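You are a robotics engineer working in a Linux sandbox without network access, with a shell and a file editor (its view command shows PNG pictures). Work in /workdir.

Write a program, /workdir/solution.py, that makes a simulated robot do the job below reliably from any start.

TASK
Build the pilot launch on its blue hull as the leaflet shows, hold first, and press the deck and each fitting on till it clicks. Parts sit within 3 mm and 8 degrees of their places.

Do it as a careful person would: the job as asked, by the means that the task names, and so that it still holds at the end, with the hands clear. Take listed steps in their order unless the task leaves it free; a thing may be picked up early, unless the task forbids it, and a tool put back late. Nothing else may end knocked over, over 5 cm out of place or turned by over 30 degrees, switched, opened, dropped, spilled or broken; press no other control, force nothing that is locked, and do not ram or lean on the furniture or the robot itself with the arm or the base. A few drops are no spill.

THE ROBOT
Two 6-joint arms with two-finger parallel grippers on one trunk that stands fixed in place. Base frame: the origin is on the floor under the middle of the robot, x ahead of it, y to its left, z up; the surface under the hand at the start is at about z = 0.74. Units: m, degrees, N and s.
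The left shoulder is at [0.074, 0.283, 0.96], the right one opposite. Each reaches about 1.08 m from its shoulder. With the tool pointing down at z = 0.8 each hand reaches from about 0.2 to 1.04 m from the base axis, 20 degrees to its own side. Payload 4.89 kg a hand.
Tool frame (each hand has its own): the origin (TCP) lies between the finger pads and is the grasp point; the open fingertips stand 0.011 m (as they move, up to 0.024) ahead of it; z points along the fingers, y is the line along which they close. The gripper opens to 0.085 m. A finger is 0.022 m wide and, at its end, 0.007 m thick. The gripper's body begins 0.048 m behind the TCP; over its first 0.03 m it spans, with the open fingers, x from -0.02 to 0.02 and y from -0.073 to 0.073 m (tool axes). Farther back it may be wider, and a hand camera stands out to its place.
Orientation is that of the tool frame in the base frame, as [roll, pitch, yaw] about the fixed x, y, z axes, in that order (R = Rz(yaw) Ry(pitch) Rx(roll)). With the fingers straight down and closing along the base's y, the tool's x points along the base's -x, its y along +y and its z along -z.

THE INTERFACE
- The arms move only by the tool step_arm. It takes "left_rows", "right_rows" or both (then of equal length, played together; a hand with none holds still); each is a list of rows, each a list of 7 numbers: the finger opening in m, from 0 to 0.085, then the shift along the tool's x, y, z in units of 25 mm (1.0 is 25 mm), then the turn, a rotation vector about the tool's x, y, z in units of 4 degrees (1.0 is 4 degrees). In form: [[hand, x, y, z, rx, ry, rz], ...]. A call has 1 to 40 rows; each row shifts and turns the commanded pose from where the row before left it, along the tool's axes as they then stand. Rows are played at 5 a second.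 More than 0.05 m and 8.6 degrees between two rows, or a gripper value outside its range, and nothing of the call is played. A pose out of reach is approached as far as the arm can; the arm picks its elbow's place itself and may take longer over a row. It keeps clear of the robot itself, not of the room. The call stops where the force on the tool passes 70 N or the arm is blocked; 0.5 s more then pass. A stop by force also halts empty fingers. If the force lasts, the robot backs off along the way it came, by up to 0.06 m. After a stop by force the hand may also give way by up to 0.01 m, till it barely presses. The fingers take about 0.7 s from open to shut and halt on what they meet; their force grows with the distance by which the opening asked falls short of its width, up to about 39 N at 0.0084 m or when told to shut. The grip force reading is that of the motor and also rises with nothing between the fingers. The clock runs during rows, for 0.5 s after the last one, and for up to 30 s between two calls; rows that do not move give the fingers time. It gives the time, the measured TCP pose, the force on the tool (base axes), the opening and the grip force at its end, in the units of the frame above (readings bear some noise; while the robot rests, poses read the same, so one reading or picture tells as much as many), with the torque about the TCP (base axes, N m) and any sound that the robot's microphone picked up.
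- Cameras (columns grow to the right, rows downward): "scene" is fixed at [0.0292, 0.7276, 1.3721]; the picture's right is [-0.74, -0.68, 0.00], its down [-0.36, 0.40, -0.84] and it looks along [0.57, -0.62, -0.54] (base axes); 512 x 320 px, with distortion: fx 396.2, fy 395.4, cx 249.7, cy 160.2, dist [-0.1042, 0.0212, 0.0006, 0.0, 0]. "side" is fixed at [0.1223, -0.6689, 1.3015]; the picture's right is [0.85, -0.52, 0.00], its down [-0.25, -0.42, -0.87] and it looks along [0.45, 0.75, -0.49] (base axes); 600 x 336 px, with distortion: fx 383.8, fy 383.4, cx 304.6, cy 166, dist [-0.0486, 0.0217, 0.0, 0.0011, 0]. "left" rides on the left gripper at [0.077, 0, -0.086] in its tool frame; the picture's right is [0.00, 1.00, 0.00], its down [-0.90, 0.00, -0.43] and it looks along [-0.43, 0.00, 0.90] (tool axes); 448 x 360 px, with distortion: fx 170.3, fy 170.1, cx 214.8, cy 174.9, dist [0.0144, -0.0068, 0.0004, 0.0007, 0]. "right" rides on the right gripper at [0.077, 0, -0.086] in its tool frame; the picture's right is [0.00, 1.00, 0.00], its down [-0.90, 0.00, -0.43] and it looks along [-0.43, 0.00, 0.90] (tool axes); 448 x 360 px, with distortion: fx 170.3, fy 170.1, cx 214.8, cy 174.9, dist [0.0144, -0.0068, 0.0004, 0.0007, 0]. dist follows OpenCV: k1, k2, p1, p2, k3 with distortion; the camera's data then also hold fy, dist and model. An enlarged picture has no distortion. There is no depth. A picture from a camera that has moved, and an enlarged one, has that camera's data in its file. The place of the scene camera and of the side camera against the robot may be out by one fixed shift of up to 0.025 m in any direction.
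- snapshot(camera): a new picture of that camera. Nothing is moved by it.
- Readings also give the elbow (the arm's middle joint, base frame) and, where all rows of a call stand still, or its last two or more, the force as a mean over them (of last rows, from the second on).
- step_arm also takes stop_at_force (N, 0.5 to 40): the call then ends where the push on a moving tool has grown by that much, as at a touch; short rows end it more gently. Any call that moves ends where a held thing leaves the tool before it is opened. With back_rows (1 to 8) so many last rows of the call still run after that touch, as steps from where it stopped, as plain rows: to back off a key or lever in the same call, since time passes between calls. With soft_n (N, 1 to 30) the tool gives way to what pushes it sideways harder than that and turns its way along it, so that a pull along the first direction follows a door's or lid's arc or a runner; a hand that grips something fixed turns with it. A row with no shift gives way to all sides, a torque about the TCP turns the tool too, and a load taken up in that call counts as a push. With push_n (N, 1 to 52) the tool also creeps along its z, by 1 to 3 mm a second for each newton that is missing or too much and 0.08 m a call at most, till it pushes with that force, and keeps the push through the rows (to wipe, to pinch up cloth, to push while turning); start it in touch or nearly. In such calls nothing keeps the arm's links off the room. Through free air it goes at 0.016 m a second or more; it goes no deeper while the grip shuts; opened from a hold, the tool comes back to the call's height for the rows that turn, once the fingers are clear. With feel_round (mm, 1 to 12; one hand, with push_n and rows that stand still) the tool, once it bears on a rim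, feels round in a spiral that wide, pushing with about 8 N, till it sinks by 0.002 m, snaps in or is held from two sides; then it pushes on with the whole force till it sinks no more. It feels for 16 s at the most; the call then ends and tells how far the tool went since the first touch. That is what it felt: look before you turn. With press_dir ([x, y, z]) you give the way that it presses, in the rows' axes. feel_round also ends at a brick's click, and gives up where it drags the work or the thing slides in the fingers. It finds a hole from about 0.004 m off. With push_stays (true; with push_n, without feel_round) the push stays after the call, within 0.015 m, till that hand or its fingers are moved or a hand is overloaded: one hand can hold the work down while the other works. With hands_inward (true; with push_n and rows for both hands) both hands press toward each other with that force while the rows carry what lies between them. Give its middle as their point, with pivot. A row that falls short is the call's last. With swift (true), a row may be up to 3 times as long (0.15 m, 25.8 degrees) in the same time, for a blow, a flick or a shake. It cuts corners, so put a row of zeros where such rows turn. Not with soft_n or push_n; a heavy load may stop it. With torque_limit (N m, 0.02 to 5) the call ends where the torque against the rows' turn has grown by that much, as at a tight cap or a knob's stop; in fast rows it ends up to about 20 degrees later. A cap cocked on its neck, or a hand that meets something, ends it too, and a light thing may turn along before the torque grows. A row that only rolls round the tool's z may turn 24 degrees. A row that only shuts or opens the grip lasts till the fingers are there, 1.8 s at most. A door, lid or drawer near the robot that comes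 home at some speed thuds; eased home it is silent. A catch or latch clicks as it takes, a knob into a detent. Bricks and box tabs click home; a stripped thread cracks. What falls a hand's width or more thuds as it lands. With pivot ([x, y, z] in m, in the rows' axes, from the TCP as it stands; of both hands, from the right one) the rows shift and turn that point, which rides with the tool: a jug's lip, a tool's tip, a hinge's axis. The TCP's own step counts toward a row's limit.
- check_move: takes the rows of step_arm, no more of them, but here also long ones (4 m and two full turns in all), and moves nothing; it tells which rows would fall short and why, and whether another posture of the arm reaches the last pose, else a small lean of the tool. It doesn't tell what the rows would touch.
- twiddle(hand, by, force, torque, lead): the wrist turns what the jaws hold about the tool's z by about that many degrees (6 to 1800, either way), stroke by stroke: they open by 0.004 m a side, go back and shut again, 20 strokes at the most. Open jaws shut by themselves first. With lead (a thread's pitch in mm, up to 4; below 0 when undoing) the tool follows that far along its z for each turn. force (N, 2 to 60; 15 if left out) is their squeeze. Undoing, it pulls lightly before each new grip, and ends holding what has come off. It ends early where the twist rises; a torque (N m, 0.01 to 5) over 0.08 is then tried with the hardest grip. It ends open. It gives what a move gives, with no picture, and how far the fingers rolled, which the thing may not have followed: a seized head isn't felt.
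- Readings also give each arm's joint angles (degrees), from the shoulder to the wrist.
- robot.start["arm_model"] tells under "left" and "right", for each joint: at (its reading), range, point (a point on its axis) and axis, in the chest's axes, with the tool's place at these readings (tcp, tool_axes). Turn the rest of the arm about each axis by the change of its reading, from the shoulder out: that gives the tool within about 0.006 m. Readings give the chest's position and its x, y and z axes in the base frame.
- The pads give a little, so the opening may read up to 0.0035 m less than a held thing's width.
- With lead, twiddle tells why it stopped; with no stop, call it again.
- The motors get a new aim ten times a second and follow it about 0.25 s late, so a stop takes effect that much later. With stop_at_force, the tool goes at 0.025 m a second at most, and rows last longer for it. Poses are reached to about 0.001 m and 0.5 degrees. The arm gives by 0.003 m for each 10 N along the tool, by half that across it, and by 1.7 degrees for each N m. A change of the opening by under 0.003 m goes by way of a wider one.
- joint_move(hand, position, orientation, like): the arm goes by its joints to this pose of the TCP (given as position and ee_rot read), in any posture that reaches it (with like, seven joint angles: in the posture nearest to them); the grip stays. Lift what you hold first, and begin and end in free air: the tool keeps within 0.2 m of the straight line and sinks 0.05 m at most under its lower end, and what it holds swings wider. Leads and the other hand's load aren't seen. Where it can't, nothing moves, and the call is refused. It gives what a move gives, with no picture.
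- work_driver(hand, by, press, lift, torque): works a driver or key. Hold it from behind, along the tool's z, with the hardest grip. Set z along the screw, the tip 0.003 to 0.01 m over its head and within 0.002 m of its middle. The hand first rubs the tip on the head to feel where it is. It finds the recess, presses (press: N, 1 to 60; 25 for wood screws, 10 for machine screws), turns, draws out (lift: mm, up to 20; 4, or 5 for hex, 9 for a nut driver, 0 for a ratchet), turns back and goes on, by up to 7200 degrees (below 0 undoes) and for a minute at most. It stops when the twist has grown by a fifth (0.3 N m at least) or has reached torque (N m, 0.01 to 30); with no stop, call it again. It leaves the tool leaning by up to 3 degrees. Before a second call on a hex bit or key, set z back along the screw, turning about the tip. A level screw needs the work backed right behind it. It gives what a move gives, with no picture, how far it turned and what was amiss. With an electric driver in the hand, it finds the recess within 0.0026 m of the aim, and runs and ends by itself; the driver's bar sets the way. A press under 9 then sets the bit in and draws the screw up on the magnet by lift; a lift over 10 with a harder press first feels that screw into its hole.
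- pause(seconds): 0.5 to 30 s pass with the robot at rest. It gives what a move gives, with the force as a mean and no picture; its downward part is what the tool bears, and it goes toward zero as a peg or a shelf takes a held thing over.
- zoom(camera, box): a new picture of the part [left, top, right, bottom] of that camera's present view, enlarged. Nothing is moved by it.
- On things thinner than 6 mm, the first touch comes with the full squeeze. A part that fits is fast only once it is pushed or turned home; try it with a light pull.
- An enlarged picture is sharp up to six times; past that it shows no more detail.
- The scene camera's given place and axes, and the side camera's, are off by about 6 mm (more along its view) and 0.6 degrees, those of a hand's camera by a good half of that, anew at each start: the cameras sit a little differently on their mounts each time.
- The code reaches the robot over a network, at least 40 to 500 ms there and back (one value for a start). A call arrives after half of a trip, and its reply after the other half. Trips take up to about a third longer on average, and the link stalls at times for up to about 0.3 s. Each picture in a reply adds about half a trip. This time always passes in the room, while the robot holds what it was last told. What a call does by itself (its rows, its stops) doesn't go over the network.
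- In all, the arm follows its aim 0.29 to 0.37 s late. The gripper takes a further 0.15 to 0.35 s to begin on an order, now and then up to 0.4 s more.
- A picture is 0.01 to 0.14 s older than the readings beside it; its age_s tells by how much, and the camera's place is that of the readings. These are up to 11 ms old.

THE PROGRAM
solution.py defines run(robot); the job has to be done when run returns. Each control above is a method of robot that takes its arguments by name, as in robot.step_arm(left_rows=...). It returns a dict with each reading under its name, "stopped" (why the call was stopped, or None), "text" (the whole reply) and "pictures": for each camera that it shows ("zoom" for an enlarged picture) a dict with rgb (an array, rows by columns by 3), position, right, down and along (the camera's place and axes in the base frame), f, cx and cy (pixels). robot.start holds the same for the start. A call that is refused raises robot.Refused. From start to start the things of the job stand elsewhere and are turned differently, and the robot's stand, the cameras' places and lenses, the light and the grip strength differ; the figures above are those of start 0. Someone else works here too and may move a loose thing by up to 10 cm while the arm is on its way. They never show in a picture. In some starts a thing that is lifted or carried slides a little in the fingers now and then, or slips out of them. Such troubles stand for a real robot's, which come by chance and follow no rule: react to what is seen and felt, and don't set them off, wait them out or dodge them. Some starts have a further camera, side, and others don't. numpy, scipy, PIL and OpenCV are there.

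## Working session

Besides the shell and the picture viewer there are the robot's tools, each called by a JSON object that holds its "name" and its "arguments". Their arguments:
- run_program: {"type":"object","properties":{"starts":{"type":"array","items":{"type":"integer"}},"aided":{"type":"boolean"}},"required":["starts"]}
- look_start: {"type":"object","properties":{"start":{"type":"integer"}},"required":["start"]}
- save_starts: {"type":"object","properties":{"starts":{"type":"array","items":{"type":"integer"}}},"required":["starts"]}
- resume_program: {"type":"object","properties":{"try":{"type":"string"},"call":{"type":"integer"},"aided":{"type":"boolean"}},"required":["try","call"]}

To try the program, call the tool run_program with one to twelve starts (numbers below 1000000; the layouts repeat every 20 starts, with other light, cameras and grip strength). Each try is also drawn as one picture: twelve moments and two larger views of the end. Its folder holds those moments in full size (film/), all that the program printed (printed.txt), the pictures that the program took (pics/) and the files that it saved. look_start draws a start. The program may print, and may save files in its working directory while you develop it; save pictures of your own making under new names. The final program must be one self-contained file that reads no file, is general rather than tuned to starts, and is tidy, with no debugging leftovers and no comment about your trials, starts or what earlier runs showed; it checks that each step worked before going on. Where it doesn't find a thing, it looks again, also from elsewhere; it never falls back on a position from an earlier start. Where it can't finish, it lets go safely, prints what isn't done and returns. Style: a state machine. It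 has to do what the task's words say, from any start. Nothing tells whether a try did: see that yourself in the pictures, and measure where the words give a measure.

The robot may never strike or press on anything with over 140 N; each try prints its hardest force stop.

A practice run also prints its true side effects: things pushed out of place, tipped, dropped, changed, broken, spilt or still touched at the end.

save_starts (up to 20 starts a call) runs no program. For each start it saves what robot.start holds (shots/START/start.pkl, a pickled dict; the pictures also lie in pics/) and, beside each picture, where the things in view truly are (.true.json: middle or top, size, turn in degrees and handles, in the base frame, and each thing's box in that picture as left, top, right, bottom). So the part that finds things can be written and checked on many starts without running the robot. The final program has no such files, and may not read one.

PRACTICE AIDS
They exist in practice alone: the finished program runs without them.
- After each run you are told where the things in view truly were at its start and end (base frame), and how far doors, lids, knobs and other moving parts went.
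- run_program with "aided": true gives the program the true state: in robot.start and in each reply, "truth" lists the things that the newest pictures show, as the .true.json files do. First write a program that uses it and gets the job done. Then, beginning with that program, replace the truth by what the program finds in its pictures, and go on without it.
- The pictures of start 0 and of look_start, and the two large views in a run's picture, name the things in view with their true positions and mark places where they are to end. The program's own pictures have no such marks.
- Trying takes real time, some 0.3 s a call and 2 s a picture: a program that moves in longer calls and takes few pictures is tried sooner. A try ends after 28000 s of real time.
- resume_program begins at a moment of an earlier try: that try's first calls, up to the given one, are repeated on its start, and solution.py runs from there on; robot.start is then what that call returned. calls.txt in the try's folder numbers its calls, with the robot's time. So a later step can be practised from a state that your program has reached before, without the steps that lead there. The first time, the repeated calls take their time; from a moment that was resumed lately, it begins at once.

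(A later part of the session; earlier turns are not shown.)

```bash
cd /workdir; cat src/z_main.py
```

```text
# ---------------------------------------------------------------- the job

STATIONS = [(0.14, 0.12), (-0.15, 0.12), (-0.15, 0.36), (0.14, 0.36)]
HIGH_LOOKS = [(0.55, 0.10, 0.48), (0.70, 0.25, 0.42), (0.45, 0.30, 0.48)]
SWEEPS = [((-0.04, 0, 0.40), 0.33), ((-0.12, 0.08, 0.36), 0.2), ((0.02, -0.08, 0.36), 0.12)]
TRIES_PER_PART = 18
PRESSES = (1.2, 1.8, 2.5, 3.5, 5, 7)
SEATED, ON_STUD = 2.5 * MM, 6.2 * MM


class Builder:
    """The state machine. Each state is a method that does one step, checks it and returns the next state."""

    def __init__(self, robot):
        self.robot = robot
        self.arms = [Arm(robot, hand) for hand in HANDS]
        self.places = [(kind, pose(np.array(seat) * MM)) for kind in KIT for seat in sorted(kind.seats)]
        self.high_looks = list(HIGH_LOOKS)
        self.hull = self.leaflet = self.table = self.trouble = None
        self.albums, self.wides, self.tiles = [], [], []
        self.loose, self.fitted = [], []
        self.leads, self.examined, self.to_press = [], [], []
        self.lead = self.plan = self.grasp_view = self.grasp_gap = None
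        self.holding = False
        self.tries = self.searches = self.presses = self.clicks_before = self.latched_before = 0

    def run(self):
        state = self.find_hull
        while state:
            try:
                state = state()
            except self.robot.Refused as refusal:
                state = self.report if self.trouble else self.give_up(f"a call was refused ({refusal})")

    # What is known of the table and the boat

    @property
    def seated(self):
        """The part whose turn it is, as it will sit on the boat."""
        kind, seat = self.places[0]
        return Thing(kind, self.hull @ seat)

    def fixtures(self):
        return [(shape, frame) for shape, frame in ((HULL, self.hull), (LEAFLET, self.leaflet)) if frame is not None]

    def bodies(self, without=None):
        things = [thing for thing in self.loose + self.fitted if thing is not without]
        return self.fixtures() + [thing.body for thing in things]

    def bearers(self):
        """The fitted parts that will carry the next one, from the top down."""
        return [thing for thing in reversed(self.fitted) if thing.kind.clicks and thing.carries(self.seated)]

    def missing(self):
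        return list((Counter(kind for kind, _ in self.places) - Counter(thing.kind for thing in self.loose)).elements())

    def spots_for(self, thing, relief):
        return free_spots(thing.kind.shape, relief, self.table, (self.arms[0].base[0] + 0.45, 0))

    def clicks(self):
        return sum(arm.clicks for arm in self.arms)

    def latched(self):
        """How many catches hold, going by the clicks and pops that were heard."""
        return sum(arm.clicks - arm.pops for arm in self.arms)

    def open_catches(self):
        return sum(thing.kind.clicks for thing in self.fitted) - self.latched()

    def height_over_goal(self):
        return self.plan.arm.tool[2, 3] - (self.plan.goal @ self.plan.hold)[2, 3]

    def is_home(self):
        if self.plan.thing.kind.clicks:
            return self.latched() > self.latched_before and self.height_over_goal() < 3 * SEATED
        return self.height_over_goal() < SEATED and self.plan.arm.force[2] > 1

    def has_lost_part(self):
        arm = self.plan.arm
        return "left the tool" in str(arm.stopped) or arm.gap < 0.5 * self.plan.width

    # Moves that several states share

    def travel(self, arm, target, load=NO_LOAD):
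        """Takes the hand over everything to the target, or to a safe height above it; tells whether it arrived."""
        for other in self.arms:
            if other is not arm and not self.park(other):
                return False
        relief = Relief(self.bodies())
        route = relief.route(arm, relief.raised(arm, target, load), load, 0.025 if len(load) else 0.04)
        return route is not None and arm.follow(route)

    def park(self, arm):
        if apart(arm.tool, arm.rest)[0] < 0.03:
            return True
        route = Relief(self.bodies()).route(arm, arm.rest, NO_LOAD, 0.04) if self.fixtures() else None
        return arm.follow(route or arm.path([arm.rest], 0.04))

    def look_round(self, arm, middle):
        """Four overlapping pictures of the table round this point."""
        return [arm.look(middle + (x, y, 0) + box_corners((-0.11, -0.09, 0), (0.11, 0.09, 0)), self.bodies())
                for x in (-0.075, 0.075) for y in (-0.06, 0.06)]

    def look_at(self, arm, thing, margin):
        return arm.look(surroundings(thing, margin), self.bodies(thing))

    def come_near(self, arm, target):
        """Lowers the tool, ever more slowly, to just over the target; tells whether it got there freely."""
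        for height, stride in ((0.022, 0.005), (0.012, 0.0015)):
            if arm.tool[2, 3] - target[2, 3] > height + 0.002 and not arm.lower(target, [height], stride, 4):
                return False
        for _ in range(3):
            if not arm.lower(target, [0.009], 0.001, 2.5):
                return False
            if np.linalg.norm((target - arm.tool)[:2, 3]) < 0.5 * MM:
                break
        return True

    def press(self, thing, forces):
        """Presses on a part with the fingertips, harder and harder till it clicks; tells whether it felt seated."""
        pressing = plan_pressing(self.arms, thing, Relief(self.bodies()))
        if not pressing:
            return False
        arm, tool, arm.opening = pressing
        if not self.travel(arm, tool):
            return False
        clicks, felt = self.clicks(), False
        if self.come_near(arm, tool):
            for force in forces:
                felt = not arm.lower(tool, [-0.005], 0.00025, force) or self.clicks() > clicks
                if not felt or self.clicks() > clicks:
                    break
        height = arm.tool[2, 3] - tool[2, 3]
        arm.trim()
        arm.rise(0.03)
        return felt and height < SEATED

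    def let_go(self):
        arm = self.plan.arm
        if np.linalg.norm(arm.force) > 2:
            arm.bear(0.5)
        arm.set_fingers(max(self.plan.width, arm.gap) + RELEASE_PLAY)
        arm.trim()
        arm.rise(Thing(self.plan.thing.kind, arm.tool @ inverse(self.plan.hold)).height + 0.02)
        self.holding = False

    def give_up(self, trouble):
        self.trouble = trouble
        return self.set_aside if self.holding else self.withdraw

    def look_for(self, point, *guesses):
        """Lists where to seek a part: at the guesses, round this point, on its seat, then all over boat and table."""
        relief, on_boat = Relief(self.bodies()), carry(self.hull, np.outer(range(-130, 131, 65), (MM, 0, 0)))
        on_boat[:, 2] = relief.layers[0][relief.cells(on_boat)]
        stations = [self.hull[:3, 3] + (x, side * y, 0) for side in (1, -1) for x, y in STATIONS]
        farther = [*[(place, (self.examine, Thing(self.seated.kind, pose(place)))) for place in on_boat],
                   *[(place, (self.sweep, place)) for place in stations]]
        farther.sort(key=lambda lead: np.linalg.norm((lead[0] - point)[:2]))
        self.leads = [*[(self.examine, guess) for guess in guesses], (self.sweep, np.append(point[:2], TABLE)),
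                      (self.examine, self.seated), *[lead for _, lead in farther]]
        self.examined = []
        return self.withdraw if self.trouble else self.choose

    # States: finding hull and parts

    def find_hull(self):
        pictures = self.robot.start["pictures"]
        self.hull = spot_hull([View(pictures[arm.hand], arm.tool, arm.mount, [(gripper(arm.gap), arm.tool)])
                               for arm in self.arms])
        return self.look_for_hull if self.hull is None else self.tour

    def look_for_hull(self):
        if not self.high_looks:
            return self.give_up("the hull wasn't found")
        (x, y, z), views, self.hull = self.high_looks.pop(0), [], None
        for arm, other in (self.arms, self.arms[::-1]):
            self.park(other)
            arm.move(stance(arm, np.array([x, arm.side * y, TABLE + z]), 0, 15))
            views.append(arm.look(box_corners((0.3, -0.8, TABLE), (1.2, 0.8, TABLE))))
        self.hull = spot_hull(views)
        return self.look_for_hull if self.hull is None else self.tour

    def tour(self):
        """Each hand takes pictures of the hull from all sides, and of its half of the table."""
        self.albums, self.wides, self.tiles = [], [], []
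        for arm, other in (self.arms, self.arms[::-1]):
            if not self.park(other):
                return self.give_up(f"the {other.hand} arm is blocked")
            album, wides, mirror = [], [], np.array([1, arm.side, 1])
            for offset, yaw, lean in HULL_LOOKS:
                arm.move(stance(arm, self.hull[:3, 3] + mirror * offset, arm.side * yaw, lean))
                album += [arm.look(carry(self.hull, end)) for end in HULL_ENDS]
            for station in STATIONS:
                middle = self.hull[:3, 3] + mirror * (*station, 0)
                arm.move(stance(arm, middle + mirror * (0, -0.04, 0.40), 90 * arm.side))
                wides.append(arm.look(middle + box_corners((-0.19, -0.16, 0), (0.19, 0.16, 0))))
                self.tiles += [(arm, view) for view in self.look_round(arm, middle)]
            arm.tint = wood_tint(wides)
            self.albums.append(album + wides)
            self.wides += [(arm, view) for view in wides]
        return self.measure_hull

    def measure_hull(self):
        hull, mounts, met = calibrate(self.albums, self.hull)
        if met < 0.6:
            return self.look_for_hull
        self.hull = hull
        for arm, mount in zip(self.arms, mounts):
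            arm.mount = mount
        return self.survey

    def survey(self):
        """Finds the leaflet and the parts in the pictures of the tour."""
        for arm, view in self.wides + self.tiles:
            view.frame, view.bodies[1:] = view.tool @ CAMERA @ arm.mount, self.fixtures()
        self.leaflet = spot_leaflet([Colours(view, arm.tint) for arm, view in self.wides], self.hull)
        found, bare = [], Relief([])
        for arm, view in self.tiles:
            view.bodies[1:] = self.fixtures()
            colours = Colours(view, arm.tint)
            found += [thing for kind in KIT for thing in colours.candidates(kind, np.eye(3), bare)]
        self.loose = sort_out(found, self.missing(), self.hull, 0.3)
        self.table = np.array([*carry(self.hull, HULL.corners)[:, :2], *[thing.middle[:2] for thing in self.loose]])
        return self.look_for(self.hull[:3, 3])

    def sweep(self):
        """Looks down on the table round a point for anything like the missing parts, lying in any way."""
        arm = self.arms[int(self.lead[1] < 0)]
        arm.opening = OPEN
        offset, least = SWEEPS[self.searches]
        if self.travel(arm, stance(arm, self.lead + offset, 0)):
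            pictures = [Colours(view, arm.tint) for view in self.look_round(arm, self.lead)]
            relief = Relief(self.bodies())
            found = [thing for colours, kind in product(pictures, dict.fromkeys(self.missing()))
                     for rest in rests(kind) for thing in colours.candidates(kind, rest, relief)
                     if not any(old.kind is kind and np.linalg.norm(old.middle - thing.middle) < 0.02
                                for old in self.examined)]
            self.leads[:0] = [(self.examine, thing) for thing in sort_out(found, 3 * self.missing(), self.hull, least)]
        return self.choose

    def examine(self):
        """Looks closely from all round whether a missing part is near the lead, and how it lies."""
        guess, views = self.lead, []
        if guess.kind not in self.missing():
            return self.choose
        arm, reach = self.arms[int(guess.middle[1] < 0)], guess.kind.shape.radius + 0.04
        arm.opening = OPEN
        for yaw in arm.bearing(guess.middle) + np.array([-135, -45, 45, 135]):
            if self.travel(arm, stance(arm, guess.middle + turn([0, 0, yaw]) @ (-0.13, 0, 0.24), yaw)):
                views.append(arm.look(guess.middle + reach * np.vstack([np.eye(3), -np.eye(3)]), self.bodies()))
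        thing = views and locate(views, arm.tint, guess, Relief(self.bodies()))
        self.examined.append(guess)
        if thing and not any(map(thing.overlaps, self.fitted)):
            rivals = list(filter(thing.overlaps, self.loose))
            if not any(rival.kind is thing.kind or is_there(views, arm.tint, rival) for rival in rivals):
                self.loose = [other for other in self.loose if other not in rivals]
                self.loose.append(Thing(thing.kind, thing.frame, failed_picks=guess.failed_picks))
        return self.choose

    # States: taking a part

    def choose(self):
        """Seeks what is missing first; then takes up the next part, a fallen one of its kind before the others."""
        if self.missing() and self.leads:
            state, self.lead = self.leads.pop(0)
            return state
        kind = self.seated.kind
        things = [thing for thing in self.loose if thing.kind is kind]
        if not things:
            self.searches += 1
            if self.searches == len(SWEEPS):
                return self.give_up(f"the {kind.name} wasn't found")
            return self.look_for(self.hull[:3, 3])
        self.tries += 1
        if self.tries > TRIES_PER_PART:
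            return self.give_up(f"the {kind.name} wouldn't go in place")
        if self.presses < 3 and any(thing.sits_on(self.seated.frame) for thing in things):
            return self.press_on
        for thing in sorted(things, key=lambda thing: (thing.upright and thing.bottom < TABLE + MM,
                                                       carry(inverse(self.hull), thing.middle)[0])):
            self.plan = self.plan_for(thing)
            if self.plan:
                return self.approach
        return self.give_up(f"the {kind.name} is out of reach")

    def plan_for(self, thing):
        relief = Relief(self.bodies(thing))
        return (thing.upright and plan_fitting(self.arms, thing, self.seated.frame, relief)
                or plan_relay(self.arms, thing, relief, self.spots_for(thing, relief)))

    def approach(self):
        """Goes over the part and looks whether, and exactly where, it is there."""
        arm, thing = self.plan.arm, self.plan.thing
        pick = thing.frame @ self.plan.hold
        arm.opening = self.plan.width + PICK_PLAY
        if not self.travel(arm, lookout(pick)):
            thing.failed_picks.append(pick)
            return self.choose
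        frame = pinpoint(self.look_at(arm, thing, 0.015), arm.tint, thing)
        if frame is None:
            self.loose.remove(thing)
            return self.look_for(thing.middle)
        thing.frame = frame
        self.plan = self.plan_for(thing)
        if not self.plan or self.plan.arm is not arm:
            return self.choose
        distance, angle = apart(pick, frame @ self.plan.hold)
        return self.reach_down if distance < 0.012 and angle < 16 else self.choose

    def reach_down(self):
        """Brings the open fingers round the part and looks whether it stands between them."""
        plan, arm, thing = self.plan, self.plan.arm, self.plan.thing
        pick, clear = thing.frame @ plan.hold, thing.height + 0.004
        arm.opening = plan.width + PICK_PLAY
        if arm.move(over(pick, clear), 0.02) and arm.lower(pick, [clear - 0.005, 0], 0.004, 4):
            match = fit_resting(self.look_at(arm, thing, 0.006), thing, 0.004)
            distance, angle = apart(match.thing.frame @ plan.hold, arm.tool)
            if match.met > 0.42 and distance < 0.003 and angle < 5:
                thing.frame = match.thing.frame
                return self.grasp
        arm.rise(clear + 0.01)
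        return self.miss_pick

    def grasp(self):
        plan, arm, thing = self.plan, self.plan.arm, self.plan.thing
        arm.set_fingers(0)
        if abs(arm.gap - plan.width) > 0.004:
            self.let_go()
            return self.miss_pick
        self.grasp_view, self.grasp_gap = self.look_at(arm, thing, 0.006), arm.gap
        match = fit_resting(self.grasp_view, thing, 0.0015)
        plan.hold = hold_once_shut(plan.hold, arm.tool, (match.thing if match.met > 0.5 else thing).frame)
        self.loose.remove(thing)
        self.holding = True
        return self.carry_over if plan.to_seat else self.draw_out

    def miss_pick(self):
        """Notes a pick that failed. After every other one the part is examined anew."""
        thing = self.plan.thing
        thing.failed_picks.append(thing.frame @ self.plan.hold)
        if len(thing.failed_picks) % 2:
            return self.choose
        self.loose.remove(thing)
        return self.look_for(thing.middle, thing)

    def draw_out(self):
        """Gently draws a part out of its corner, along the fingers."""
        arm = self.plan.arm
        arm.play(arm.path([arm.aim @ pose((0, 0, -0.025))], 0.004), stop_at_force=8)
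        return self.lose_part if self.has_lost_part() else self.carry_over

    def carry_over(self):
        plan = self.plan
        load = carry(inverse(plan.hold), cloud(plan.thing.kind.shape))
        arrived = self.travel(plan.arm, plan.goal @ plan.hold, load)
        if self.has_lost_part():
            return self.lose_part
        if not plan.to_seat:
            return self.set_down
        return self.check_hold if arrived else self.set_aside

    def check_hold(self):
        """Looks whether the part still sits in the fingers as it was taken, and allows for its sliding down."""
        plan, arm = self.plan, self.plan.arm
        then, now = (Thing(plan.thing.kind, tool @ inverse(plan.hold)) for tool in (self.grasp_view.tool, arm.tool))
        slide, agreement = slide_between(self.grasp_view, self.look_at(arm, now, 0.006), then)
        if agreement < 0.2 or abs(arm.gap - self.grasp_gap) > 1.5 * MM:
            return self.set_aside
        plan.hold = inverse(shifted(now.frame, -slide * UP)) @ arm.tool
        return self.insert

    def set_aside(self):
        """Takes the part to a free spot, or else back to where it was, to be taken afresh."""
        plan, kind, relief = self.plan, self.plan.thing.kind, Relief(self.bodies())
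        _, frame = min(ways_down(kind, plan.hold, plan.width), key=by_cost, default=(0, np.eye(4)))
        spots = self.spots_for(plan.thing, relief)
        _, goal = best_stand(plan.arm, kind.shape, plan.hold, plan.width, frame, relief, spots)
        plan.goal, plan.to_seat = plan.thing.frame if goal is None else goal, False
        return self.carry_over

    def set_down(self):
        plan, arm = self.plan, self.plan.arm
        goal = plan.goal @ plan.hold
        if np.linalg.norm((goal - arm.tool)[:2, 3]) > 0.015:
            goal = pose((*arm.tool[:2, 3], goal[2, 3]), arm.tool[:3, :3])
        if self.come_near(arm, goal):
            arm.lower(goal, [-MM], 0.0007, 2)
        thing = Thing(plan.thing.kind, goal @ inverse(plan.hold))
        self.let_go()
        return self.look_for(thing.middle, thing)

    def lose_part(self):
        arm, self.holding = self.plan.arm, False
        arm.rise(0.04)
        return self.look_for(arm.tool[:3, 3])

    # States: fitting a part

    def insert(self):
        """Presses a part into the hull. Onto another part it is only started, as the arm could pull that one loose."""
        plan, arm = self.plan, self.plan.arm
        goal, on_part = plan.goal @ plan.hold, bool(self.bearers())
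        if self.come_near(arm, goal):
            if on_part:
                arm.lower(goal, [ON_STUD], 0.0005, 1.2)
            else:
                arm.lower(goal, [-0.002], 0.0007, 2.5)
                for force in np.linspace(3, 7, 12):
                    if not (self.is_home() or self.has_lost_part() or self.height_over_goal() < -2 * SEATED):
                        arm.bear(force)
        if self.has_lost_part():
            return self.lose_part
        highest = ON_STUD + 1.5 * MM if on_part else 2 * SEATED
        return self.release if self.height_over_goal() < highest else self.back_off

    def back_off(self):
        self.plan.arm.trim()
        self.plan.arm.rise(0.02)
        return self.lose_part if self.has_lost_part() else self.set_aside

    def release(self):
        self.let_go()
        self.loose.append(self.seated)
        self.presses = 0
        clicked = self.seated.kind.clicks and self.latched() > self.latched_before
        return self.book if clicked else self.press_on

    def press_on(self):
        """Presses the part home with the fingertips; of one that doesn't click they only feel the height."""
        seated = self.seated
        felt = self.press(seated, PRESSES[:4 + self.presses] if seated.kind.clicks else PRESSES[:1])
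        self.presses += 1
        if felt and (self.clicks() > self.clicks_before or not seated.kind.clicks):
            return self.book
        self.take_off_list(seated)
        return self.look_for(seated.middle, seated)

    def take_off_list(self, seated):
        self.loose = [thing for thing in self.loose if not (thing.kind is seated.kind and thing.sits_on(seated.frame))]

    def book(self):
        """Counts the part as fitted, and notes what carries it in case a catch has popped."""
        last = self.seated
        self.to_press = 2 * [*self.bearers(), last]
        self.take_off_list(last)
        self.fitted.append(last)
        self.places.pop(0)
        return self.check_catches

    def check_catches(self):
        if self.open_catches() > 0 and self.to_press:
            return self.press_again
        self.tries = self.searches = self.presses = 0
        self.clicks_before, self.latched_before = self.clicks(), self.latched()
        return self.choose if self.places else self.withdraw

    def press_again(self):
        self.press(self.to_press.pop(0), PRESSES[:4])
        return self.check_catches

    # States: the end

    def withdraw(self):
        for arm in self.arms:
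            self.park(arm)
        return self.report

    def report(self):
        if self.places:
            print(f"Not done, as {self.trouble}:", ", ".join(kind.name for kind, _ in self.places))
        elif self.open_catches() > 0:
            print("Not done: every part is in place, but a catch has popped and wouldn't click again.")
        else:
            print("The pilot launch is built.")


def run(robot):
    Builder(robot).run()
```

```bash
cd /workdir; cat src/a_head.py src/b_shape.py src/c_parts.py
```

```text
"""Builds the pilot launch: finds hull and parts with the hand cameras, then fits the parts in the leaflet's order."""
import copy
from collections import Counter
from dataclasses import dataclass, field
from functools import lru_cache
from itertools import product
from operator import itemgetter

import cv2
import numpy as np
from scipy import ndimage
from scipy.spatial import ConvexHull
from scipy.spatial.transform import Rotation

MM = 0.001
TABLE = 0.74
HANDS = ("left", "right")
UP = np.array([0.0, 0.0, 1.0])
by_cost = itemgetter(0)


# ---------------------------------------------------------------- poses

def turn(vector):
    """Rotation matrix of a rotation vector in degrees."""
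    return cv2.Rodrigues(np.radians(np.asarray(vector, float)))[0]


def turn_of(matrix):
    return Rotation.from_matrix(matrix).as_rotvec(degrees=True)


def pose(position=(0, 0, 0), rotation=None, yaw=0.0):
    out = np.eye(4)
    out[:3, :3] = turn([0, 0, yaw]) if rotation is None else rotation
    out[:3, 3] = position
    return out


def inverse(frame):
    return pose(-frame[:3, :3].T @ frame[:3, 3], frame[:3, :3].T)


def carry(frame, points):
    return np.asarray(points) @ frame[:3, :3].T + frame[:3, 3]


def shifted(frame, shift):
    return pose(frame[:3, 3] + shift, frame[:3, :3])


def turned_about(frame, point, vector):
    return pose(point, turn(vector)) @ pose(-point) @ frame


def twist(vector):
    """Pose of a shift in m followed by a rotation vector in degrees."""
    return pose(vector[:3], turn(vector[3:]))


def yaw_of(frame):
    return np.degrees(np.arctan2(frame[1, 0], frame[0, 0]))


def wrap(angle, period=360.0):
    return (angle + period / 2) % period - period / 2


def unit(vectors):
    return vectors / np.maximum(np.linalg.norm(vectors, axis=-1, keepdims=True), 1e-12)


def apart(a, b):
    """Distance and angle between two poses."""
    return np.linalg.norm(a[:3, 3] - b[:3, 3]), np.linalg.norm(turn_of(a[:3, :3].T @ b[:3, :3]))


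def lattice(*halves):
    """Whole steps along each axis, up to so many either way."""
    return np.indices(2 * np.array(halves) + 1).reshape(len(halves), -1).T - halves


def box_corners(low, high):
    return np.array([(x, y, z) for x in (low[0], high[0]) for y in (low[1], high[1]) for z in (low[2], high[2])])


# ---------------------------------------------------------------- shapes

class Solid:
    """A convex body of one colour, given by its corners in mm."""

    def __init__(self, corners, tone, fillet=0.0):
        self.corners = np.asarray(corners, float) * MM
        self.tone, self.fillet = tone, fillet * MM
        self.mesh = ConvexHull(self.corners)
        self.planes = np.unique(self.mesh.equations.round(7), axis=0)

    def edge_samples(self, spacing):
        """Rows of point, direction, both face normals, length and fillet along every edge."""
        rows = []
        normals = self.mesh.equations[:, :3]
        for face, neighbours in enumerate(self.mesh.neighbors):
            for k, other in enumerate(neighbours):
                if other < face or normals[face] @ normals[other] > 0.9999:
                    continue
                a, b = self.corners[np.delete(self.mesh.simplices[face], k)]
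                length = np.linalg.norm(b - a)
                count = max(1, round(length / spacing))
                fillet = self.fillet if normals[face] @ normals[other] < 0.2 else 0.0
                for share in (np.arange(count) + 0.5) / count:
                    rows.append([*(a + share * (b - a)), *((b - a) / length), *normals[face], *normals[other],
                                 length / count, fillet])
        return np.array(rows)

    def skin_samples(self, spacing):
        """Evenly strewn points of the surface and their normals."""
        triangles = self.corners[self.mesh.simplices]
        sides = triangles[:, 1:] - triangles[:, :1]
        areas = np.cumsum(np.linalg.norm(np.cross(sides[:, 0], sides[:, 1]), axis=1) / 2)
        count = max(4, int(areas[-1] / spacing ** 2))
        faces = np.searchsorted(areas, (np.arange(count) + 0.5) / count * areas[-1])
        shares = np.outer(np.arange(1, count + 1), [0.754878, 0.569840]) % 1
        shares = np.where(shares.sum(1, keepdims=True) > 1, 1 - shares, shares)
        points = triangles[faces, 0] + np.einsum("nk,nkd->nd", shares, sides[faces])
        return points, self.mesh.equations[faces, :3]

    def hides(self, points, eye):
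        """Whether this body stands between each point and the eye."""
        rays = unit(eye - points)
        depth = (points + 0.5 * MM * rays) @ self.planes[:, :3].T + self.planes[:, 3] + 0.03 * MM
        slope = rays @ self.planes[:, :3].T
        cross = -depth / np.where(np.abs(slope) < 1e-9, 1e-9, slope)
        enter = np.where(slope < -1e-9, cross, 0.0).max(1).clip(0)
        leave = np.where(slope >= -1e-9, cross, np.inf).min(1)
        return enter < np.minimum(leave, np.linalg.norm(eye - points, axis=1) - 0.025)


def block(length, width, bottom, top, tone, x=0.0, y=0.0, fillet=0.0, chamfer=0.0):
    levels = [(bottom, 0.0), (top, chamfer)] + ([(top - chamfer, 0.0)] if chamfer else [])
    return Solid([(x + i * (length / 2 - inset), y + j * (width / 2 - inset), z)
                  for z, inset in levels for i in (-1, 1) for j in (-1, 1)], tone, fillet)


def turned(profile, tone, x=0.0, y=0.0, z=0.0, axis="z", fillet=0.0):
    """A body of revolution from (radius, place along the axis) pairs."""
    angles = np.linspace(0, 2 * np.pi, 32, endpoint=False)
    points = np.array([(r * np.cos(a), r * np.sin(a), h) for r, h in profile for a in angles])
    order = {"z": [0, 1, 2], "y": [0, 2, 1], "x": [2, 0, 1]}[axis]
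    return Solid(points[:, order] + (x, y, z), tone, fillet)


def peg(radius, bottom, top, x=0.0, y=0.0, chamfer=1.0):
    return turned([(radius, bottom), (radius, top - chamfer), (radius - chamfer, top)], "grey", x, y)


class Shape:
    """Solids in one frame, with the sample points that pictures are compared with."""

    def __init__(self, solids, spacing=1.5, creases=True):
        self.solids, self.creases = solids, creases
        edges = [solid.edge_samples(spacing * MM) for solid in solids]
        self.edge_owner = np.concatenate([np.full(len(rows), k) for k, rows in enumerate(edges)])
        self.edges = np.vstack(edges)
        skins = [solid.skin_samples(1.5 * spacing * MM) for solid in solids]
        self.skin_owner = np.concatenate([np.full(len(points), k) for k, (points, _) in enumerate(skins)])
        self.skin = np.vstack([points for points, _ in skins])
        self.skin_normal = np.vstack([normals for _, normals in skins])
        self.corners = np.vstack([solid.corners for solid in self.solids])
        self.low, self.high = self.corners.min(0), self.corners.max(0)
        self.middle = (self.low + self.high) / 2
        self.radius = np.linalg.norm(self.corners - self.middle, axis=1).max()

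    def hides(self, points, eye, owners=None):
        hidden = np.zeros(len(points), bool)
        if not (np.linalg.norm(np.cross(unit(points - eye), self.middle - eye), axis=1) < self.radius).any():
            return hidden
        for k, solid in enumerate(self.solids):
            test = ~hidden if owners is None else ~hidden & (owners != k)
            if test.any():
                hidden[test] = solid.hides(points[test], eye)
        return hidden

    def outline(self, eye):
        """Points, directions and lengths of the contours and sharp creases seen from the eye."""
        point, first, second = self.edges[:, :3], self.edges[:, 6:9], self.edges[:, 9:12]
        facing_first = ((eye - point) * first).sum(1) > 0
        facing_second = ((eye - point) * second).sum(1) > 0
        contour = facing_first != facing_second
        crease = facing_first & facing_second & ((first * second).sum(1) < 0.75) & self.creases
        index = np.flatnonzero(contour | crease)
        index = index[~self.hides(point[index], eye, self.edge_owner[index])]
        rows = self.edges[index]
        bisector = rows[:, 6:9] + rows[:, 9:12]
        outward = unit(np.cross(rows[:, 3:6], eye - rows[:, :3]))
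        outward *= np.sign((outward * bisector).sum(1))[:, None]
        outward = np.where(contour[index, None], outward, unit(bisector))
        return rows[:, :3] + rows[:, 13:] * (outward - bisector), rows[:, 3:6], rows[:, 12]

    def face(self, eye):
        """Numbers of the surface points seen from the eye."""
        index = np.flatnonzero((unit(eye - self.skin) * self.skin_normal).sum(1) > 0.25)
        return index[~self.hides(self.skin[index], eye, self.skin_owner[index])]


# ---------------------------------------------------------------- the kit, in mm, x towards the bow

@dataclass(eq=False)
class Grip:
    """Where fingers take a part: closing direction (0 is across), width, place along x, band of heights."""
    angle: float
    width: float
    low: float
    high: float
    x: float = 0.0


@dataclass(eq=False)
class Kind:
    """A kind of part: shape, seats on the hull, the yaw after which it looks the same (0 if round), grips.

    A part that can't always be pressed on the middle of its top has ledges: x, opening and height of the fingertips.
    """
    name: str
    shape: Shape
    seats: list
    period: float
    grips: list
    clicks: bool = True
    ledges: list = None


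def both_sides(make):
    return [make(side) for side in (-1, 1)]


KIT = [
    Kind("trim weight", Shape([block(18, 34, 0, 16, "lead", fillet=1)]),
         [(78, 0, 36)], 180, [Grip(0, 34, 7.5, 16), Grip(90, 18, 7.5, 16)], clicks=False),
    Kind("battery", Shape([block(56, 30, 0, 20, "green", fillet=4)]),
         [(29, 0, 36)], 180, [Grip(0, 30, 8, 17), Grip(90, 56, 8, 17)], clicks=False),
    Kind("motor", Shape([block(30, 23.5, 0, 20, "steel", fillet=4.5), block(4, 24, 0, 20.5, "red", x=16, fillet=1.5),
                         block(3, 20.5, 0, 20, "steel", x=-15.5, fillet=1.5),
                         turned([(3.8, -26.5), (3.8, -17)], "brass", z=11, axis="x")]),
         [(-29, 0, 36)], 360, [Grip(0, 24, 8, 17)], clicks=False),
    Kind("servo", Shape([block(26, 14, 0, 22, "blue", fillet=0.8), turned([(6.5, 25), (6.5, 27)], "white")]),
         [(-77, 0, 36)], 180, [Grip(0, 14, 8.5, 22), Grip(90, 26, 8.5, 22)], clicks=False),
    Kind("deck", Shape([block(202, 88, 0, 10, "plank", fillet=2), block(82, 48, 10, 16, "grey", x=40, chamfer=1.4),
                        block(40, 38, 10, 30, "white", x=-40, fillet=1.5), peg(6, 30, 37, x=-40),
                        block(10, 20, 10, 16, "grey", x=-84, chamfer=1.4)], spacing=2.5),
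         [(0, 0, 70)], 360, [Grip(90, 40, 13, 30, x=-40), Grip(0, 38, 13, 30, x=-34)],
         ledges=[(6, 0, 16), (-66, 54, 10)]),
    Kind("bollard", Shape([turned([(6.5, 0), (6.5, 16)], "dark"), turned([(8, 16), (8, 18), (6, 20)], "dark")]),
         [(x, y, 70) for x in (-147, 125) for y in (-35, 35)], 0, [Grip(0, 16, 4, 19)]),
    Kind("winch", Shape([block(20, 30, 0, 10.5, "dark", fillet=0.8),
                         *both_sides(lambda side: block(16, 3, 10.5, 26, "dark", y=13.5 * side, fillet=0.8)),
                         turned([(5.1, -12), (5.1, 12)], "brass", z=17.5, axis="y")]),
         [(152, 0, 70)], 180, [Grip(0, 30, 4, 24), Grip(90, 20, 3, 10)], ledges=[(0, 20, 26)]),
    Kind("towing post", Shape([turned([(10, 0), (10, 9), (7.5, 12.6)], "brass"),
                               turned([(7.5, 12.6), (7.5, 21)], "brass"),
                               turned([(7.5, 21), (10, 23.5), (10, 25), (8, 26)], "brass")]),
         [(-127, 0, 70)], 0, [Grip(0, 20, 3, 25)]),
    Kind("life raft", Shape([block(15.5, 26, 0, 11, "dark", fillet=0.8),
                             turned([(9, -16), (9, 16)], "white", z=17, axis="y", fillet=1),
                             *both_sides(lambda side: turned([(9.2, -0.8), (9.2, 0.8)], "orange", y=8 * side, z=17,
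                                                             axis="y"))]),
         [(-84, 0, 80)], 180, [Grip(0, 32, 7, 24), Grip(90, 18, 7, 20)]),
    Kind("cabin", Shape([block(88, 54, 0, 26, "white", fillet=2), block(46, 40, 26, 32, "grey", x=12, chamfer=1.4),
                         peg(3, 26, 33, x=-31)], spacing=2),
         [(40, 0, 80)], 360, [Grip(0, 54, 8, 25, x) for x in (0, 22, -22)], ledges=[(0, 0, 32), (-36, 30, 26)]),
    Kind("smoke stack", Shape([turned([(13, 0), (13, 16.5)], "red"), turned([(13, 16.5), (13, 22)], "white"),
                               turned([(13, 22), (13, 26)], "red"), turned([(13, 26), (13, 34)], "dark")]),
         [(-40, 0, 100)], 0, [Grip(0, 26, 8, 32)]),
    Kind("vent", Shape([turned([(6.5, 0), (6.5, 13)], "green"),
                        turned([(6.5, 13), (9, 15), (9, 18), (5.2, 21)], "green")]),
         [(9, 0, 106)], 0, [Grip(0, 18, 4, 19)]),
    Kind("wheelhouse", Shape([block(52, 46, 0, 27, "orange", fillet=2), block(47, 41, 27, 33, "grey", chamfer=1.4),
                              *[block(0.4, 12, 13, 23, "glass", x=26, y=y) for y in (-14, 0, 14)],
                              *[block(12, 0.4, 13, 23, "glass", x=x, y=y) for x in (2, 16) for y in (-23, 23)]]),
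         [(52, 0, 106)], 360, [Grip(0, 46, 6, 26), Grip(90, 52, 8, 26)]),
    Kind("roof", Shape([block(56, 50, 0, 10, "white", fillet=1.5), peg(3, 10, 17, x=-14), peg(4.5, 10, 17, x=14),
                        block(5, 44, 7, 9, "dark", x=30.5)]),
         [(52, 0, 133)], 360, [Grip(0, 50, 2, 10, x) for x in (0, 12, -12)], ledges=[(0, 32, 10), (6, 32, 10)]),
    Kind("radar dome", Shape([turned([(9.8, 0), (11, 6)], "white"), turned([(11, 6), (11, 8)], "blue"),
                              turned([(11, 8), (11, 12), (9, 16), (5, 18)], "white")]),
         [(66, 0, 143)], 0, [Grip(0, 22, 2.5, 13)]),
    Kind("mast", Shape([turned([(7.5, 0), (7.5, 16)], "yellow"), turned([(2.9, 16), (2.9, 57)], "yellow"),
                        turned([(4.25, 36), (4.25, 41)], "red"), turned([(4.25, 46), (4.25, 51)], "white")]),
         [(38, 0, 143)], 0, [Grip(0, 15, 3, 16)]),
]

HALF_BEAM = [(-165, 52.1), (-150, 54.1), (-130, 56.3), (-120, 57.2), (-100, 58.5), (-80, 59.5), (-60, 60.1),
             (0, 60.3), (60, 60.2), (70, 59.7), (80, 58.9), (90, 57.4), (100, 55.1), (110, 52.3), (120, 48.9),
             (130, 44.7), (140, 40.0), (150, 34.7), (160, 28.5), (170, 21.3), (180, 13.3), (194.6, 0.6)]


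def hull_pieces(levels, tone):
    """Stern, bow and both sides round the open hold. Each level has a height and a share of the length and beam."""
    def rim(aft, fore, sides):
        xs = [aft, *[x for x, _ in HALF_BEAM if aft < x < fore], fore]
        return [(x + (length - 1) * (x - np.clip(x, -98, 98)), side * beam * np.interp(x, *np.transpose(HALF_BEAM)), z)
                for x in xs for side in sides for z, length, beam in levels]

    def flank(side):
        return Solid(rim(-98, 98, [side]) + [(x, 41 * side, z) for x in (-98, 98) for z, _, _ in levels], tone)

    return [Solid(rim(-165, -98, (-1, 1)), tone), Solid(rim(98, 194.6, (-1, 1)), tone), *both_sides(flank)]


STUDS = [block(14, 24, 70, 76, "grey", x=152, chamfer=1.4), peg(4.4, 70, 77, x=-127),
         *[peg(2.9, 70, 77, x, y) for x in (-147, 125) for y in (-35, 35)]]
HULL_MARKS = Shape([Solid([(x, side * y, z) for x, y in HALF_BEAM for side in (-1, 1) for z in (69.98, 70)], "mint"),
                    block(196, 82, 70, 76, "grey", chamfer=1.4), *STUDS], creases=False)
HULL = Shape([*hull_pieces([(69.9, 1, 1), (70, 1, 1)], "mint"), *STUDS,
              *hull_pieces([(16, 0.6, 0.8), (69.9, 1.04, 1.05)], "navy"), block(196, 82, 16, 42.5, "hold"),
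              *both_sides(lambda side: block(196, 0.5, 42, 76, "hold", y=41.3 * side)),
              *both_sides(lambda side: block(0.5, 82, 42, 76, "hold", x=97.7 * side)),
              block(320, 136, 0, 10, "plank", x=7), *[block(14, 136, 10, 36, "dark", x=x) for x in (-137, 0, 95)]],
             spacing=2)
```

```bash
cd /workdir; cat src/h_room.py src/k_plan.py
```

```text
# ---------------------------------------------------------------- room to move

LEAFLET = Shape([Solid([(x, y, z) for x, z in ((-2, 0), (182, 265), (190, 265), (190, 0)) for y in (-222, 222)],
                       "any")], spacing=3)
NO_LOAD = np.zeros((0, 3))


def spot_leaflet(pictures, hull):
    """Pose of the leaflet from its lower edge on the table behind the hull, or None."""
    cell = 0.004
    xs, ys = hull[0, 3] + np.arange(0, 0.4, cell), hull[1, 3] + np.arange(-0.5, 0.5, cell)
    grid = np.stack([*np.meshgrid(xs, ys, indexing="ij"), np.full((len(xs), len(ys)), TABLE)], -1)
    covered, seen = np.zeros((2, len(xs), len(ys)), np.float32)
    for colours in pictures:
        pixels, bare = colours.view.project(grid).astype(np.float32), np.isinf(colours.depths).astype(np.float32)
        covered += cv2.remap((1 - 2 * colours.known) * bare, pixels, None, cv2.INTER_LINEAR)
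        seen += cv2.remap(bare, pixels, None, cv2.INTER_LINEAR)
    covered /= np.maximum(seen, 1)
    patch = np.stack(np.meshgrid(np.arange(-26, 27) * cell, np.arange(-68, 69) * cell, indexing="ij"), -1)
    best, found = 0.3, None
    for yaw in range(-20, 21):
        x, y = np.moveaxis(patch @ turn([0, 0, yaw])[:2, :2], -1, 0)
        edge = (abs(x) < 0.016) * (abs(y) < 0.26) * np.where((x > 0) & (abs(y) < 0.22), 1, -1)
        match = cv2.filter2D(covered, -1, (edge / abs(edge).sum()).astype(np.float32), borderType=cv2.BORDER_CONSTANT)
        i, j = np.unravel_index(match.argmax(), match.shape)
        if match[i, j] > best:
            best, found = match[i, j], pose(grid[i, j], yaw=yaw)
    return found


@lru_cache(maxsize=None)
def cloud(shape):
    return np.vstack([shape.skin, shape.edges[:, :3]])


@lru_cache(maxsize=100)
def hand_cloud(gap_mm):
    points = np.vstack([part for solid in gripper_shape(gap_mm).solids
                        for part in (solid.edge_samples(3 * MM)[:, :3], solid.skin_samples(6 * MM)[0])])
    return points[(points[:, 2] > -0.13) | (np.arange(len(points)) % 5 == 0)]


class Relief:
    """The heights of all that stands on the table, widened by a few margins."""
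    CELL, CORNER, SIZE = 0.002, np.array([0.1, -0.9]), np.array([650, 900])
    MARGINS = (1, 2, 4, 7)

    def __init__(self, bodies):
        points = np.vstack([NO_LOAD, *[carry(frame, cloud(shape)) for shape, frame in bodies]])
        heights = np.full(self.SIZE, TABLE, np.float32)
        np.maximum.at(heights, self.cells(points), points[:, 2])
        self.layers = [cv2.dilate(heights, cv2.getStructuringElement(cv2.MORPH_ELLIPSE, (2 * margin + 1,) * 2))
                       for margin in self.MARGINS]

    def cells(self, points):
        return tuple(((points[:, :2] - self.CORNER) / self.CELL).astype(int).clip(0, self.SIZE - 1).T)

    def headroom(self, points):
        """How far these points are above everything, for each of the margins."""
        cells = self.cells(points)
        return np.array([(points[:, 2] - layer[cells]).min() for layer in self.layers])

    def landings(self, view, pixel, height):
        """The places along this pixel's ray that lie so high over the table or over something on it."""
        floors = TABLE + np.linspace(0.2, 0, 101)
        places = view.on_level(pixel, floors[:, None] + height)
        touching = floors < self.layers[0][self.cells(places)] + MM
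        return [*places[1:-1][touching[1:-1] & ~touching[:-2]], places[-1]]

    def safe_height(self, arm, tool, load):
        """The least height of this tool pose at which the hand, its load and the forearm pass over everything."""
        hand = hand_cloud(round(max(arm.gap, arm.opening) / MM))
        points = np.vstack([carry(tool, hand), carry(tool, load), arm.forearm(tool)])
        return tool[2, 3] - (points[:, 2] - self.layers[-1][self.cells(points)]).min() + 0.018

    def raised(self, arm, tool, load):
        return shifted(tool, UP * max(0, self.safe_height(arm, tool, load) - tool[2, 3]))

    def route(self, arm, target, load, stride):
        """Poses that rise, cross over everything as low as is safe and come down on the target; None if none do."""
        routes = []
        for pull in (0, 0.12, 0.24):
            crossing = [arm.aim, *arm.path([target], stride)]
            if pull:
                halfway = crossing[len(crossing) // 2]
                inward = unit((arm.rest[:3, 3] - halfway[:3, 3]) * (1, 1, 0))
                crossing = [arm.aim, *arm.path([shifted(halfway, pull * inward), target], stride)]
            need = np.array([max(self.safe_height(arm, tool, load), tool[2, 3]) for tool in crossing])
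            rows_off = np.abs(np.subtract.outer(*[np.arange(len(need))] * 2))
            heights = (need - 0.02 * (rows_off - 1).clip(0)).max(1)
            crossing = [shifted(tool, UP * (height - tool[2, 3])) for tool, height in zip(crossing, heights)]
            if min(arm.slack(tool) for tool in crossing[1:]) > 0:
                routes.append((heights.max() + pull / 3, crossing))
                if heights.max() < max(heights[0], heights[-1], TABLE + 0.2) + 0.03:
                    break
        if not routes:
            return None
        crossing = min(routes, key=lambda route: route[0])[1]
        return [*arm.leg(arm.aim, crossing[0], stride), *crossing, crossing[-1], *arm.leg(crossing[-1], target, stride)]


# ---------------------------------------------------------------- choosing arm and grip

PICK_PLAY, RELEASE_PLAY = 0.010, 0.007
STEEPEST_LEAN = -65


@dataclass(eq=False)
class Plan:
    """Which arm takes a thing, the tool's pose in the thing's frame and the width there, and where the thing goes."""
    arm: Arm
    thing: Thing
    hold: np.ndarray
    width: float
    goal: np.ndarray
    cost: float
    to_seat: bool


def hold_of(grip, yaw, lean):
    """Tool pose in a part's frame, with the lowest corner of the fingertips at the grip's lower limit."""
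    middle = (grip.low + grip.high) / 2
    beyond = (middle - grip.low - 11 * abs(np.sin(np.radians(lean)))) / np.cos(np.radians(lean))
    return tool_at((grip.x * MM, 0, middle * MM), yaw, lean) @ pose((0, 0, beyond * MM - fingertip(grip.width * MM)))


def hold_once_shut(hold, tool, frame):
    """The hold on a part that stood at this pose as the fingers shut; their pads centre and square it."""
    shift = carry(frame, hold[:3, 3]) - tool[:3, 3]
    shift -= tool[:3, 1] * (shift @ tool[:3, 1])
    return inverse(shifted(tool @ inverse(hold), shift)) @ tool


def alike(kind):
    """The turns about its own upright after which a part looks the same."""
    return [pose(yaw=yaw) for yaw in range(0, 360, kind.period or 15)]


def lookout(tool):
    """The pose from which the camera checks a place before the fingers go down to it."""
    return shifted(tool @ pose((0, 0, -0.05)), 0.025 * UP)


def awkwardness(arm, tool, gap, relief):
    """What speaks against this tool pose: little reach, little room, a wrist far round; infinite if it can't be."""
    slack = min(arm.slack(tool), arm.slack(lookout(tool)))
    if slack < 0.006:
        return np.inf
    points = np.vstack([carry(tool, hand_cloud(round(gap / MM))), arm.forearm(tool)])
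    room = (np.inf, 4, 2, 0.7, 0)[np.sum(relief.headroom(points) > 0.7 * MM)]
    across = max(0, -arm.side * tool[1, 3])
    return room + 80 * max(0, 0.04 - slack) + (arm.roll(tool) / 150) ** 2 + 3 * across


def pick_cost(arm, thing, hold, width, relief):
    """What speaks against taking the thing so, also a hidden view of it, another way to go, or failures like it."""
    tool = thing.frame @ hold
    cost = awkwardness(arm, tool, width + PICK_PLAY, relief)
    if cost < np.inf:
        sight = np.linspace((*tool[:2, 3], thing.bottom + 0.008), carry(lookout(tool), CAMERA[:3, 3]), 40)
        distance, angle = apart(arm.tool, lookout(tool))
        cost += 3 * np.sum(relief.headroom(sight)[[0, 2]] < 0) + 0.5 * (distance > 0.03 or angle > 10)
        cost += sum(4 * (apart(tool, failed)[0] < 0.005 and abs(tool[:3, 1] @ failed[:3, 1]) > 0.95)
                    for failed in thing.failed_picks)
    return cost


def lean_cost(lean):
    return (lean / 16) ** 2 + abs(lean) / 12


def plan_fitting(arms, thing, seat, relief):
    """The least awkward way for one arm to take an upright thing and put it on its seat, or None."""
    kind, best = thing.kind, Plan(*[None] * 5, cost=np.inf, to_seat=True)
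    ways = [(lean_cost(lean) + 1.5 * (number > 0), hold_of(grip, yaw, lean), grip.width * MM)
            for lean in (0, 10, -10, 20, -20) for number, grip in enumerate(kind.grips)
            for yaw in (grip.angle, grip.angle + 180)[:1 + (kind.period == 360)]]
    for (cost, hold, width), arm in product(ways, arms):
        if cost >= best.cost:
            continue
        picking, spin = min(((pick_cost(arm, thing, spin @ hold, width, relief), spin) for spin in alike(kind)),
                            key=by_cost)
        if cost + picking >= best.cost:
            continue
        placing, goal = min(((awkwardness(arm, seat @ other @ hold, width + RELEASE_PLAY, relief), seat @ other)
                             for other in alike(kind)), key=by_cost)
        if cost + picking + placing < best.cost:
            best = Plan(arm, thing, spin @ hold, width, goal @ inverse(spin), cost + picking + placing, True)
    return best if best.arm else None


def plan_pressing(arms, thing, relief):
    """The arm, tool pose and opening with which fingertips best press on a part at its seat, or None."""
    for x, gap, height in np.multiply(thing.kind.ledges or [(0, 0, thing.kind.shape.high[2] / MM)], MM):
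        options = []
        for arm, yaw in product(arms, range(0, 360, 180 if gap else 45)):
            tool = thing.frame @ tool_at((x, 0, height + fingertip(gap)), yaw)
            distance, angle = apart(arm.tool, tool)
            options.append((awkwardness(arm, over(tool, 0.004), gap, relief) + 8 * distance + angle / 180, arm, tool))
        cost, arm, tool = min(options, key=by_cost)
        if cost < np.inf:
            return arm, tool, gap
    return None


# ---------------------------------------------------------------- standing a part up on a free spot

@lru_cache(maxsize=None)
def square_lines(kind):
    """The directions that are square to a part's faces or to its round side."""
    lines = np.vstack([sign * spin[:3, :3].T for spin in alike(kind) for sign in (-1, 1)])
    return np.unique(lines.round(9) + 0.0, axis=0)


def hold_at(thing, tips):
    """The hold and width with the fingertips' middle at this pose, centred on the thing; None if it doesn't fit."""
    x, y, z = carry(inverse(tips) @ thing.frame, cloud(thing.kind.shape)).T
    between = y[(abs(x) < 0.010) & (-0.03 < z) & (z < -MM)]
    if len(between) < 20 or not 0.005 < np.ptp(between) < OPEN - PICK_PLAY or z[abs(x) < 0.022].min() < -0.055:
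        return None
    width = np.ptp(between)
    return inverse(thing.frame) @ tips @ pose((0, between.min() + width / 2, -fingertip(width))), width


def loose_holds(thing):
    """Ways to take a thing however it lies: what speaks against each, the hold and the width."""
    shape, grip = thing.kind.shape, thing.kind.grips[0]
    centre = carry(thing.frame, np.array([grip.x, 0, (grip.low + grip.high) / 2]) * MM)
    centre[2] += max(0, thing.middle[2] - centre[2]) * (thing.frame[2, 2] < -0.7)
    for closing in square_lines(thing.kind) @ thing.frame[:3, :3].T:
        if abs(closing[2]) > 0.55:
            continue
        down = unit(closing * closing[2] - UP)
        plumb = np.column_stack([np.cross(closing, down), closing, down])
        for offset, lean, most in product((0, 7, -7, 14, -14), (-40, -25, -18, -10, 0, 10, 18, 25, 40), (0.008, 0.003)):
            anchor, axes = centre + offset * MM * plumb[:, 0], plumb @ turn([0, -lean, 0])
            within = np.abs(carry(inverse(thing.frame), anchor) - shape.middle) < (shape.high - shape.low) / 2 - 2 * MM
            corner = 0.011 * abs(axes[2, 0]) + (grip.width * MM / 2 + 0.012) * abs(closing[2])
            depth = min(most, (anchor[2] - corner - thing.bottom - 2 * MM) / -axes[2, 2])
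            taken = within.all() and depth > 2 * MM and hold_at(thing, pose(anchor + depth * axes[:, 2], axes))
            if taken:
                yield lean_cost(lean) / 2 + abs(offset) / 5 + 8 * abs(closing[2]) + 200 * (0.008 - depth), *taken


def ways_down(kind, hold, width):
    """Poses over the origin in which a held part can be let go, each with what speaks against it."""
    for up in square_lines(kind):
        x, y, z = up @ hold[:3, :3]
        lean = np.degrees(np.arctan2(-x, -z))
        if abs(y) > 0.05 or not STEEPEST_LEAN - 16 < lean < 45:
            continue
        tool = tool_at((0, 0, 0), 0, max(lean, STEEPEST_LEAN))
        frame = tool @ inverse(hold)
        points = carry(frame, kind.shape.corners)
        floor = points[:, 2].min()
        fall = max(0, floor + 1.5 * MM - carry(tool, hand_cloud(round((width + RELEASE_PLAY) / MM)))[:, 2].min())
        if fall < 0.004:
            turns_left = 1 - up[2] + (np.ptp(kind.shape.corners @ np.cross(up, UP)) > OPEN - PICK_PLAY)
            cost = 20 * turns_left + abs(lean) / 40 + max(0, STEEPEST_LEAN - lean) / 4 + 500 * fall
            yield cost, shifted(frame, (*-points.mean(0)[:2], fall - floor))


def free_spots(shape, relief, table, near):
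    """Some places within the known stretch of table, the roomiest and nearest first."""
    planes = ConvexHull(table).equations
    low, high = table.min(0), table.max(0)
    spots = np.mgrid[low[0]:high[0]:0.015, low[1]:high[1]:0.015, TABLE:TABLE + 1].reshape(3, -1).T
    spots = spots[(spots[:, :2] @ planes[:, :2].T + planes[:, 2]).max(1) < -0.015]
    room = ndimage.distance_transform_edt(relief.layers[1] < TABLE + MM)[relief.cells(spots)] * Relief.CELL
    cost = np.linalg.norm(spots[:, :2] - near, axis=1) - 8 * np.minimum(room, shape.radius + 0.05)
    chosen = []
    while len(chosen) < 12:
        chosen.append(spots[cost.argmin()])
        cost[np.linalg.norm(spots - chosen[-1], axis=1) < 0.04] = np.inf
    return chosen


def best_stand(arm, shape, hold, width, frame, relief, spots):
    """The least awkward goal on one of the spots for a part that is let go in this pose: its cost, and the goal."""
    best = np.inf, None
    for number, spot in enumerate(spots):
        if number / 3 < best[0]:
            for goal in (pose(spot, yaw=yaw) @ frame for yaw in range(0, 360, 30)):
                cost = number / 3 + awkwardness(arm, goal @ hold, width + RELEASE_PLAY, relief)
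                if cost < best[0] and relief.headroom(carry(goal, cloud(shape)))[-1] > -MM:
                    best = cost, goal
    return best


def plan_relay(arms, thing, relief, spots):
    """The least awkward way to put a thing on a free spot, as nearly upright as one move allows; or None."""
    best = Plan(*[None] * 5, cost=np.inf, to_seat=False)
    ways = sorted(((cost + turning, hold, width, frame) for cost, hold, width in loose_holds(thing)
                   for turning, frame in ways_down(thing.kind, hold, width)), key=by_cost)
    for (cost, hold, width, frame), arm in product(ways, arms):
        picking = pick_cost(arm, thing, hold, width, relief) if cost + 1 < best.cost else np.inf
        if cost + picking + 1 < best.cost:
            placing, goal = best_stand(arm, thing.kind.shape, hold, width, frame, relief, spots)
            if cost + picking + placing < best.cost:
                best = Plan(arm, thing, hold, width, goal, cost + picking + placing, False)
    return best if best.arm else None
```

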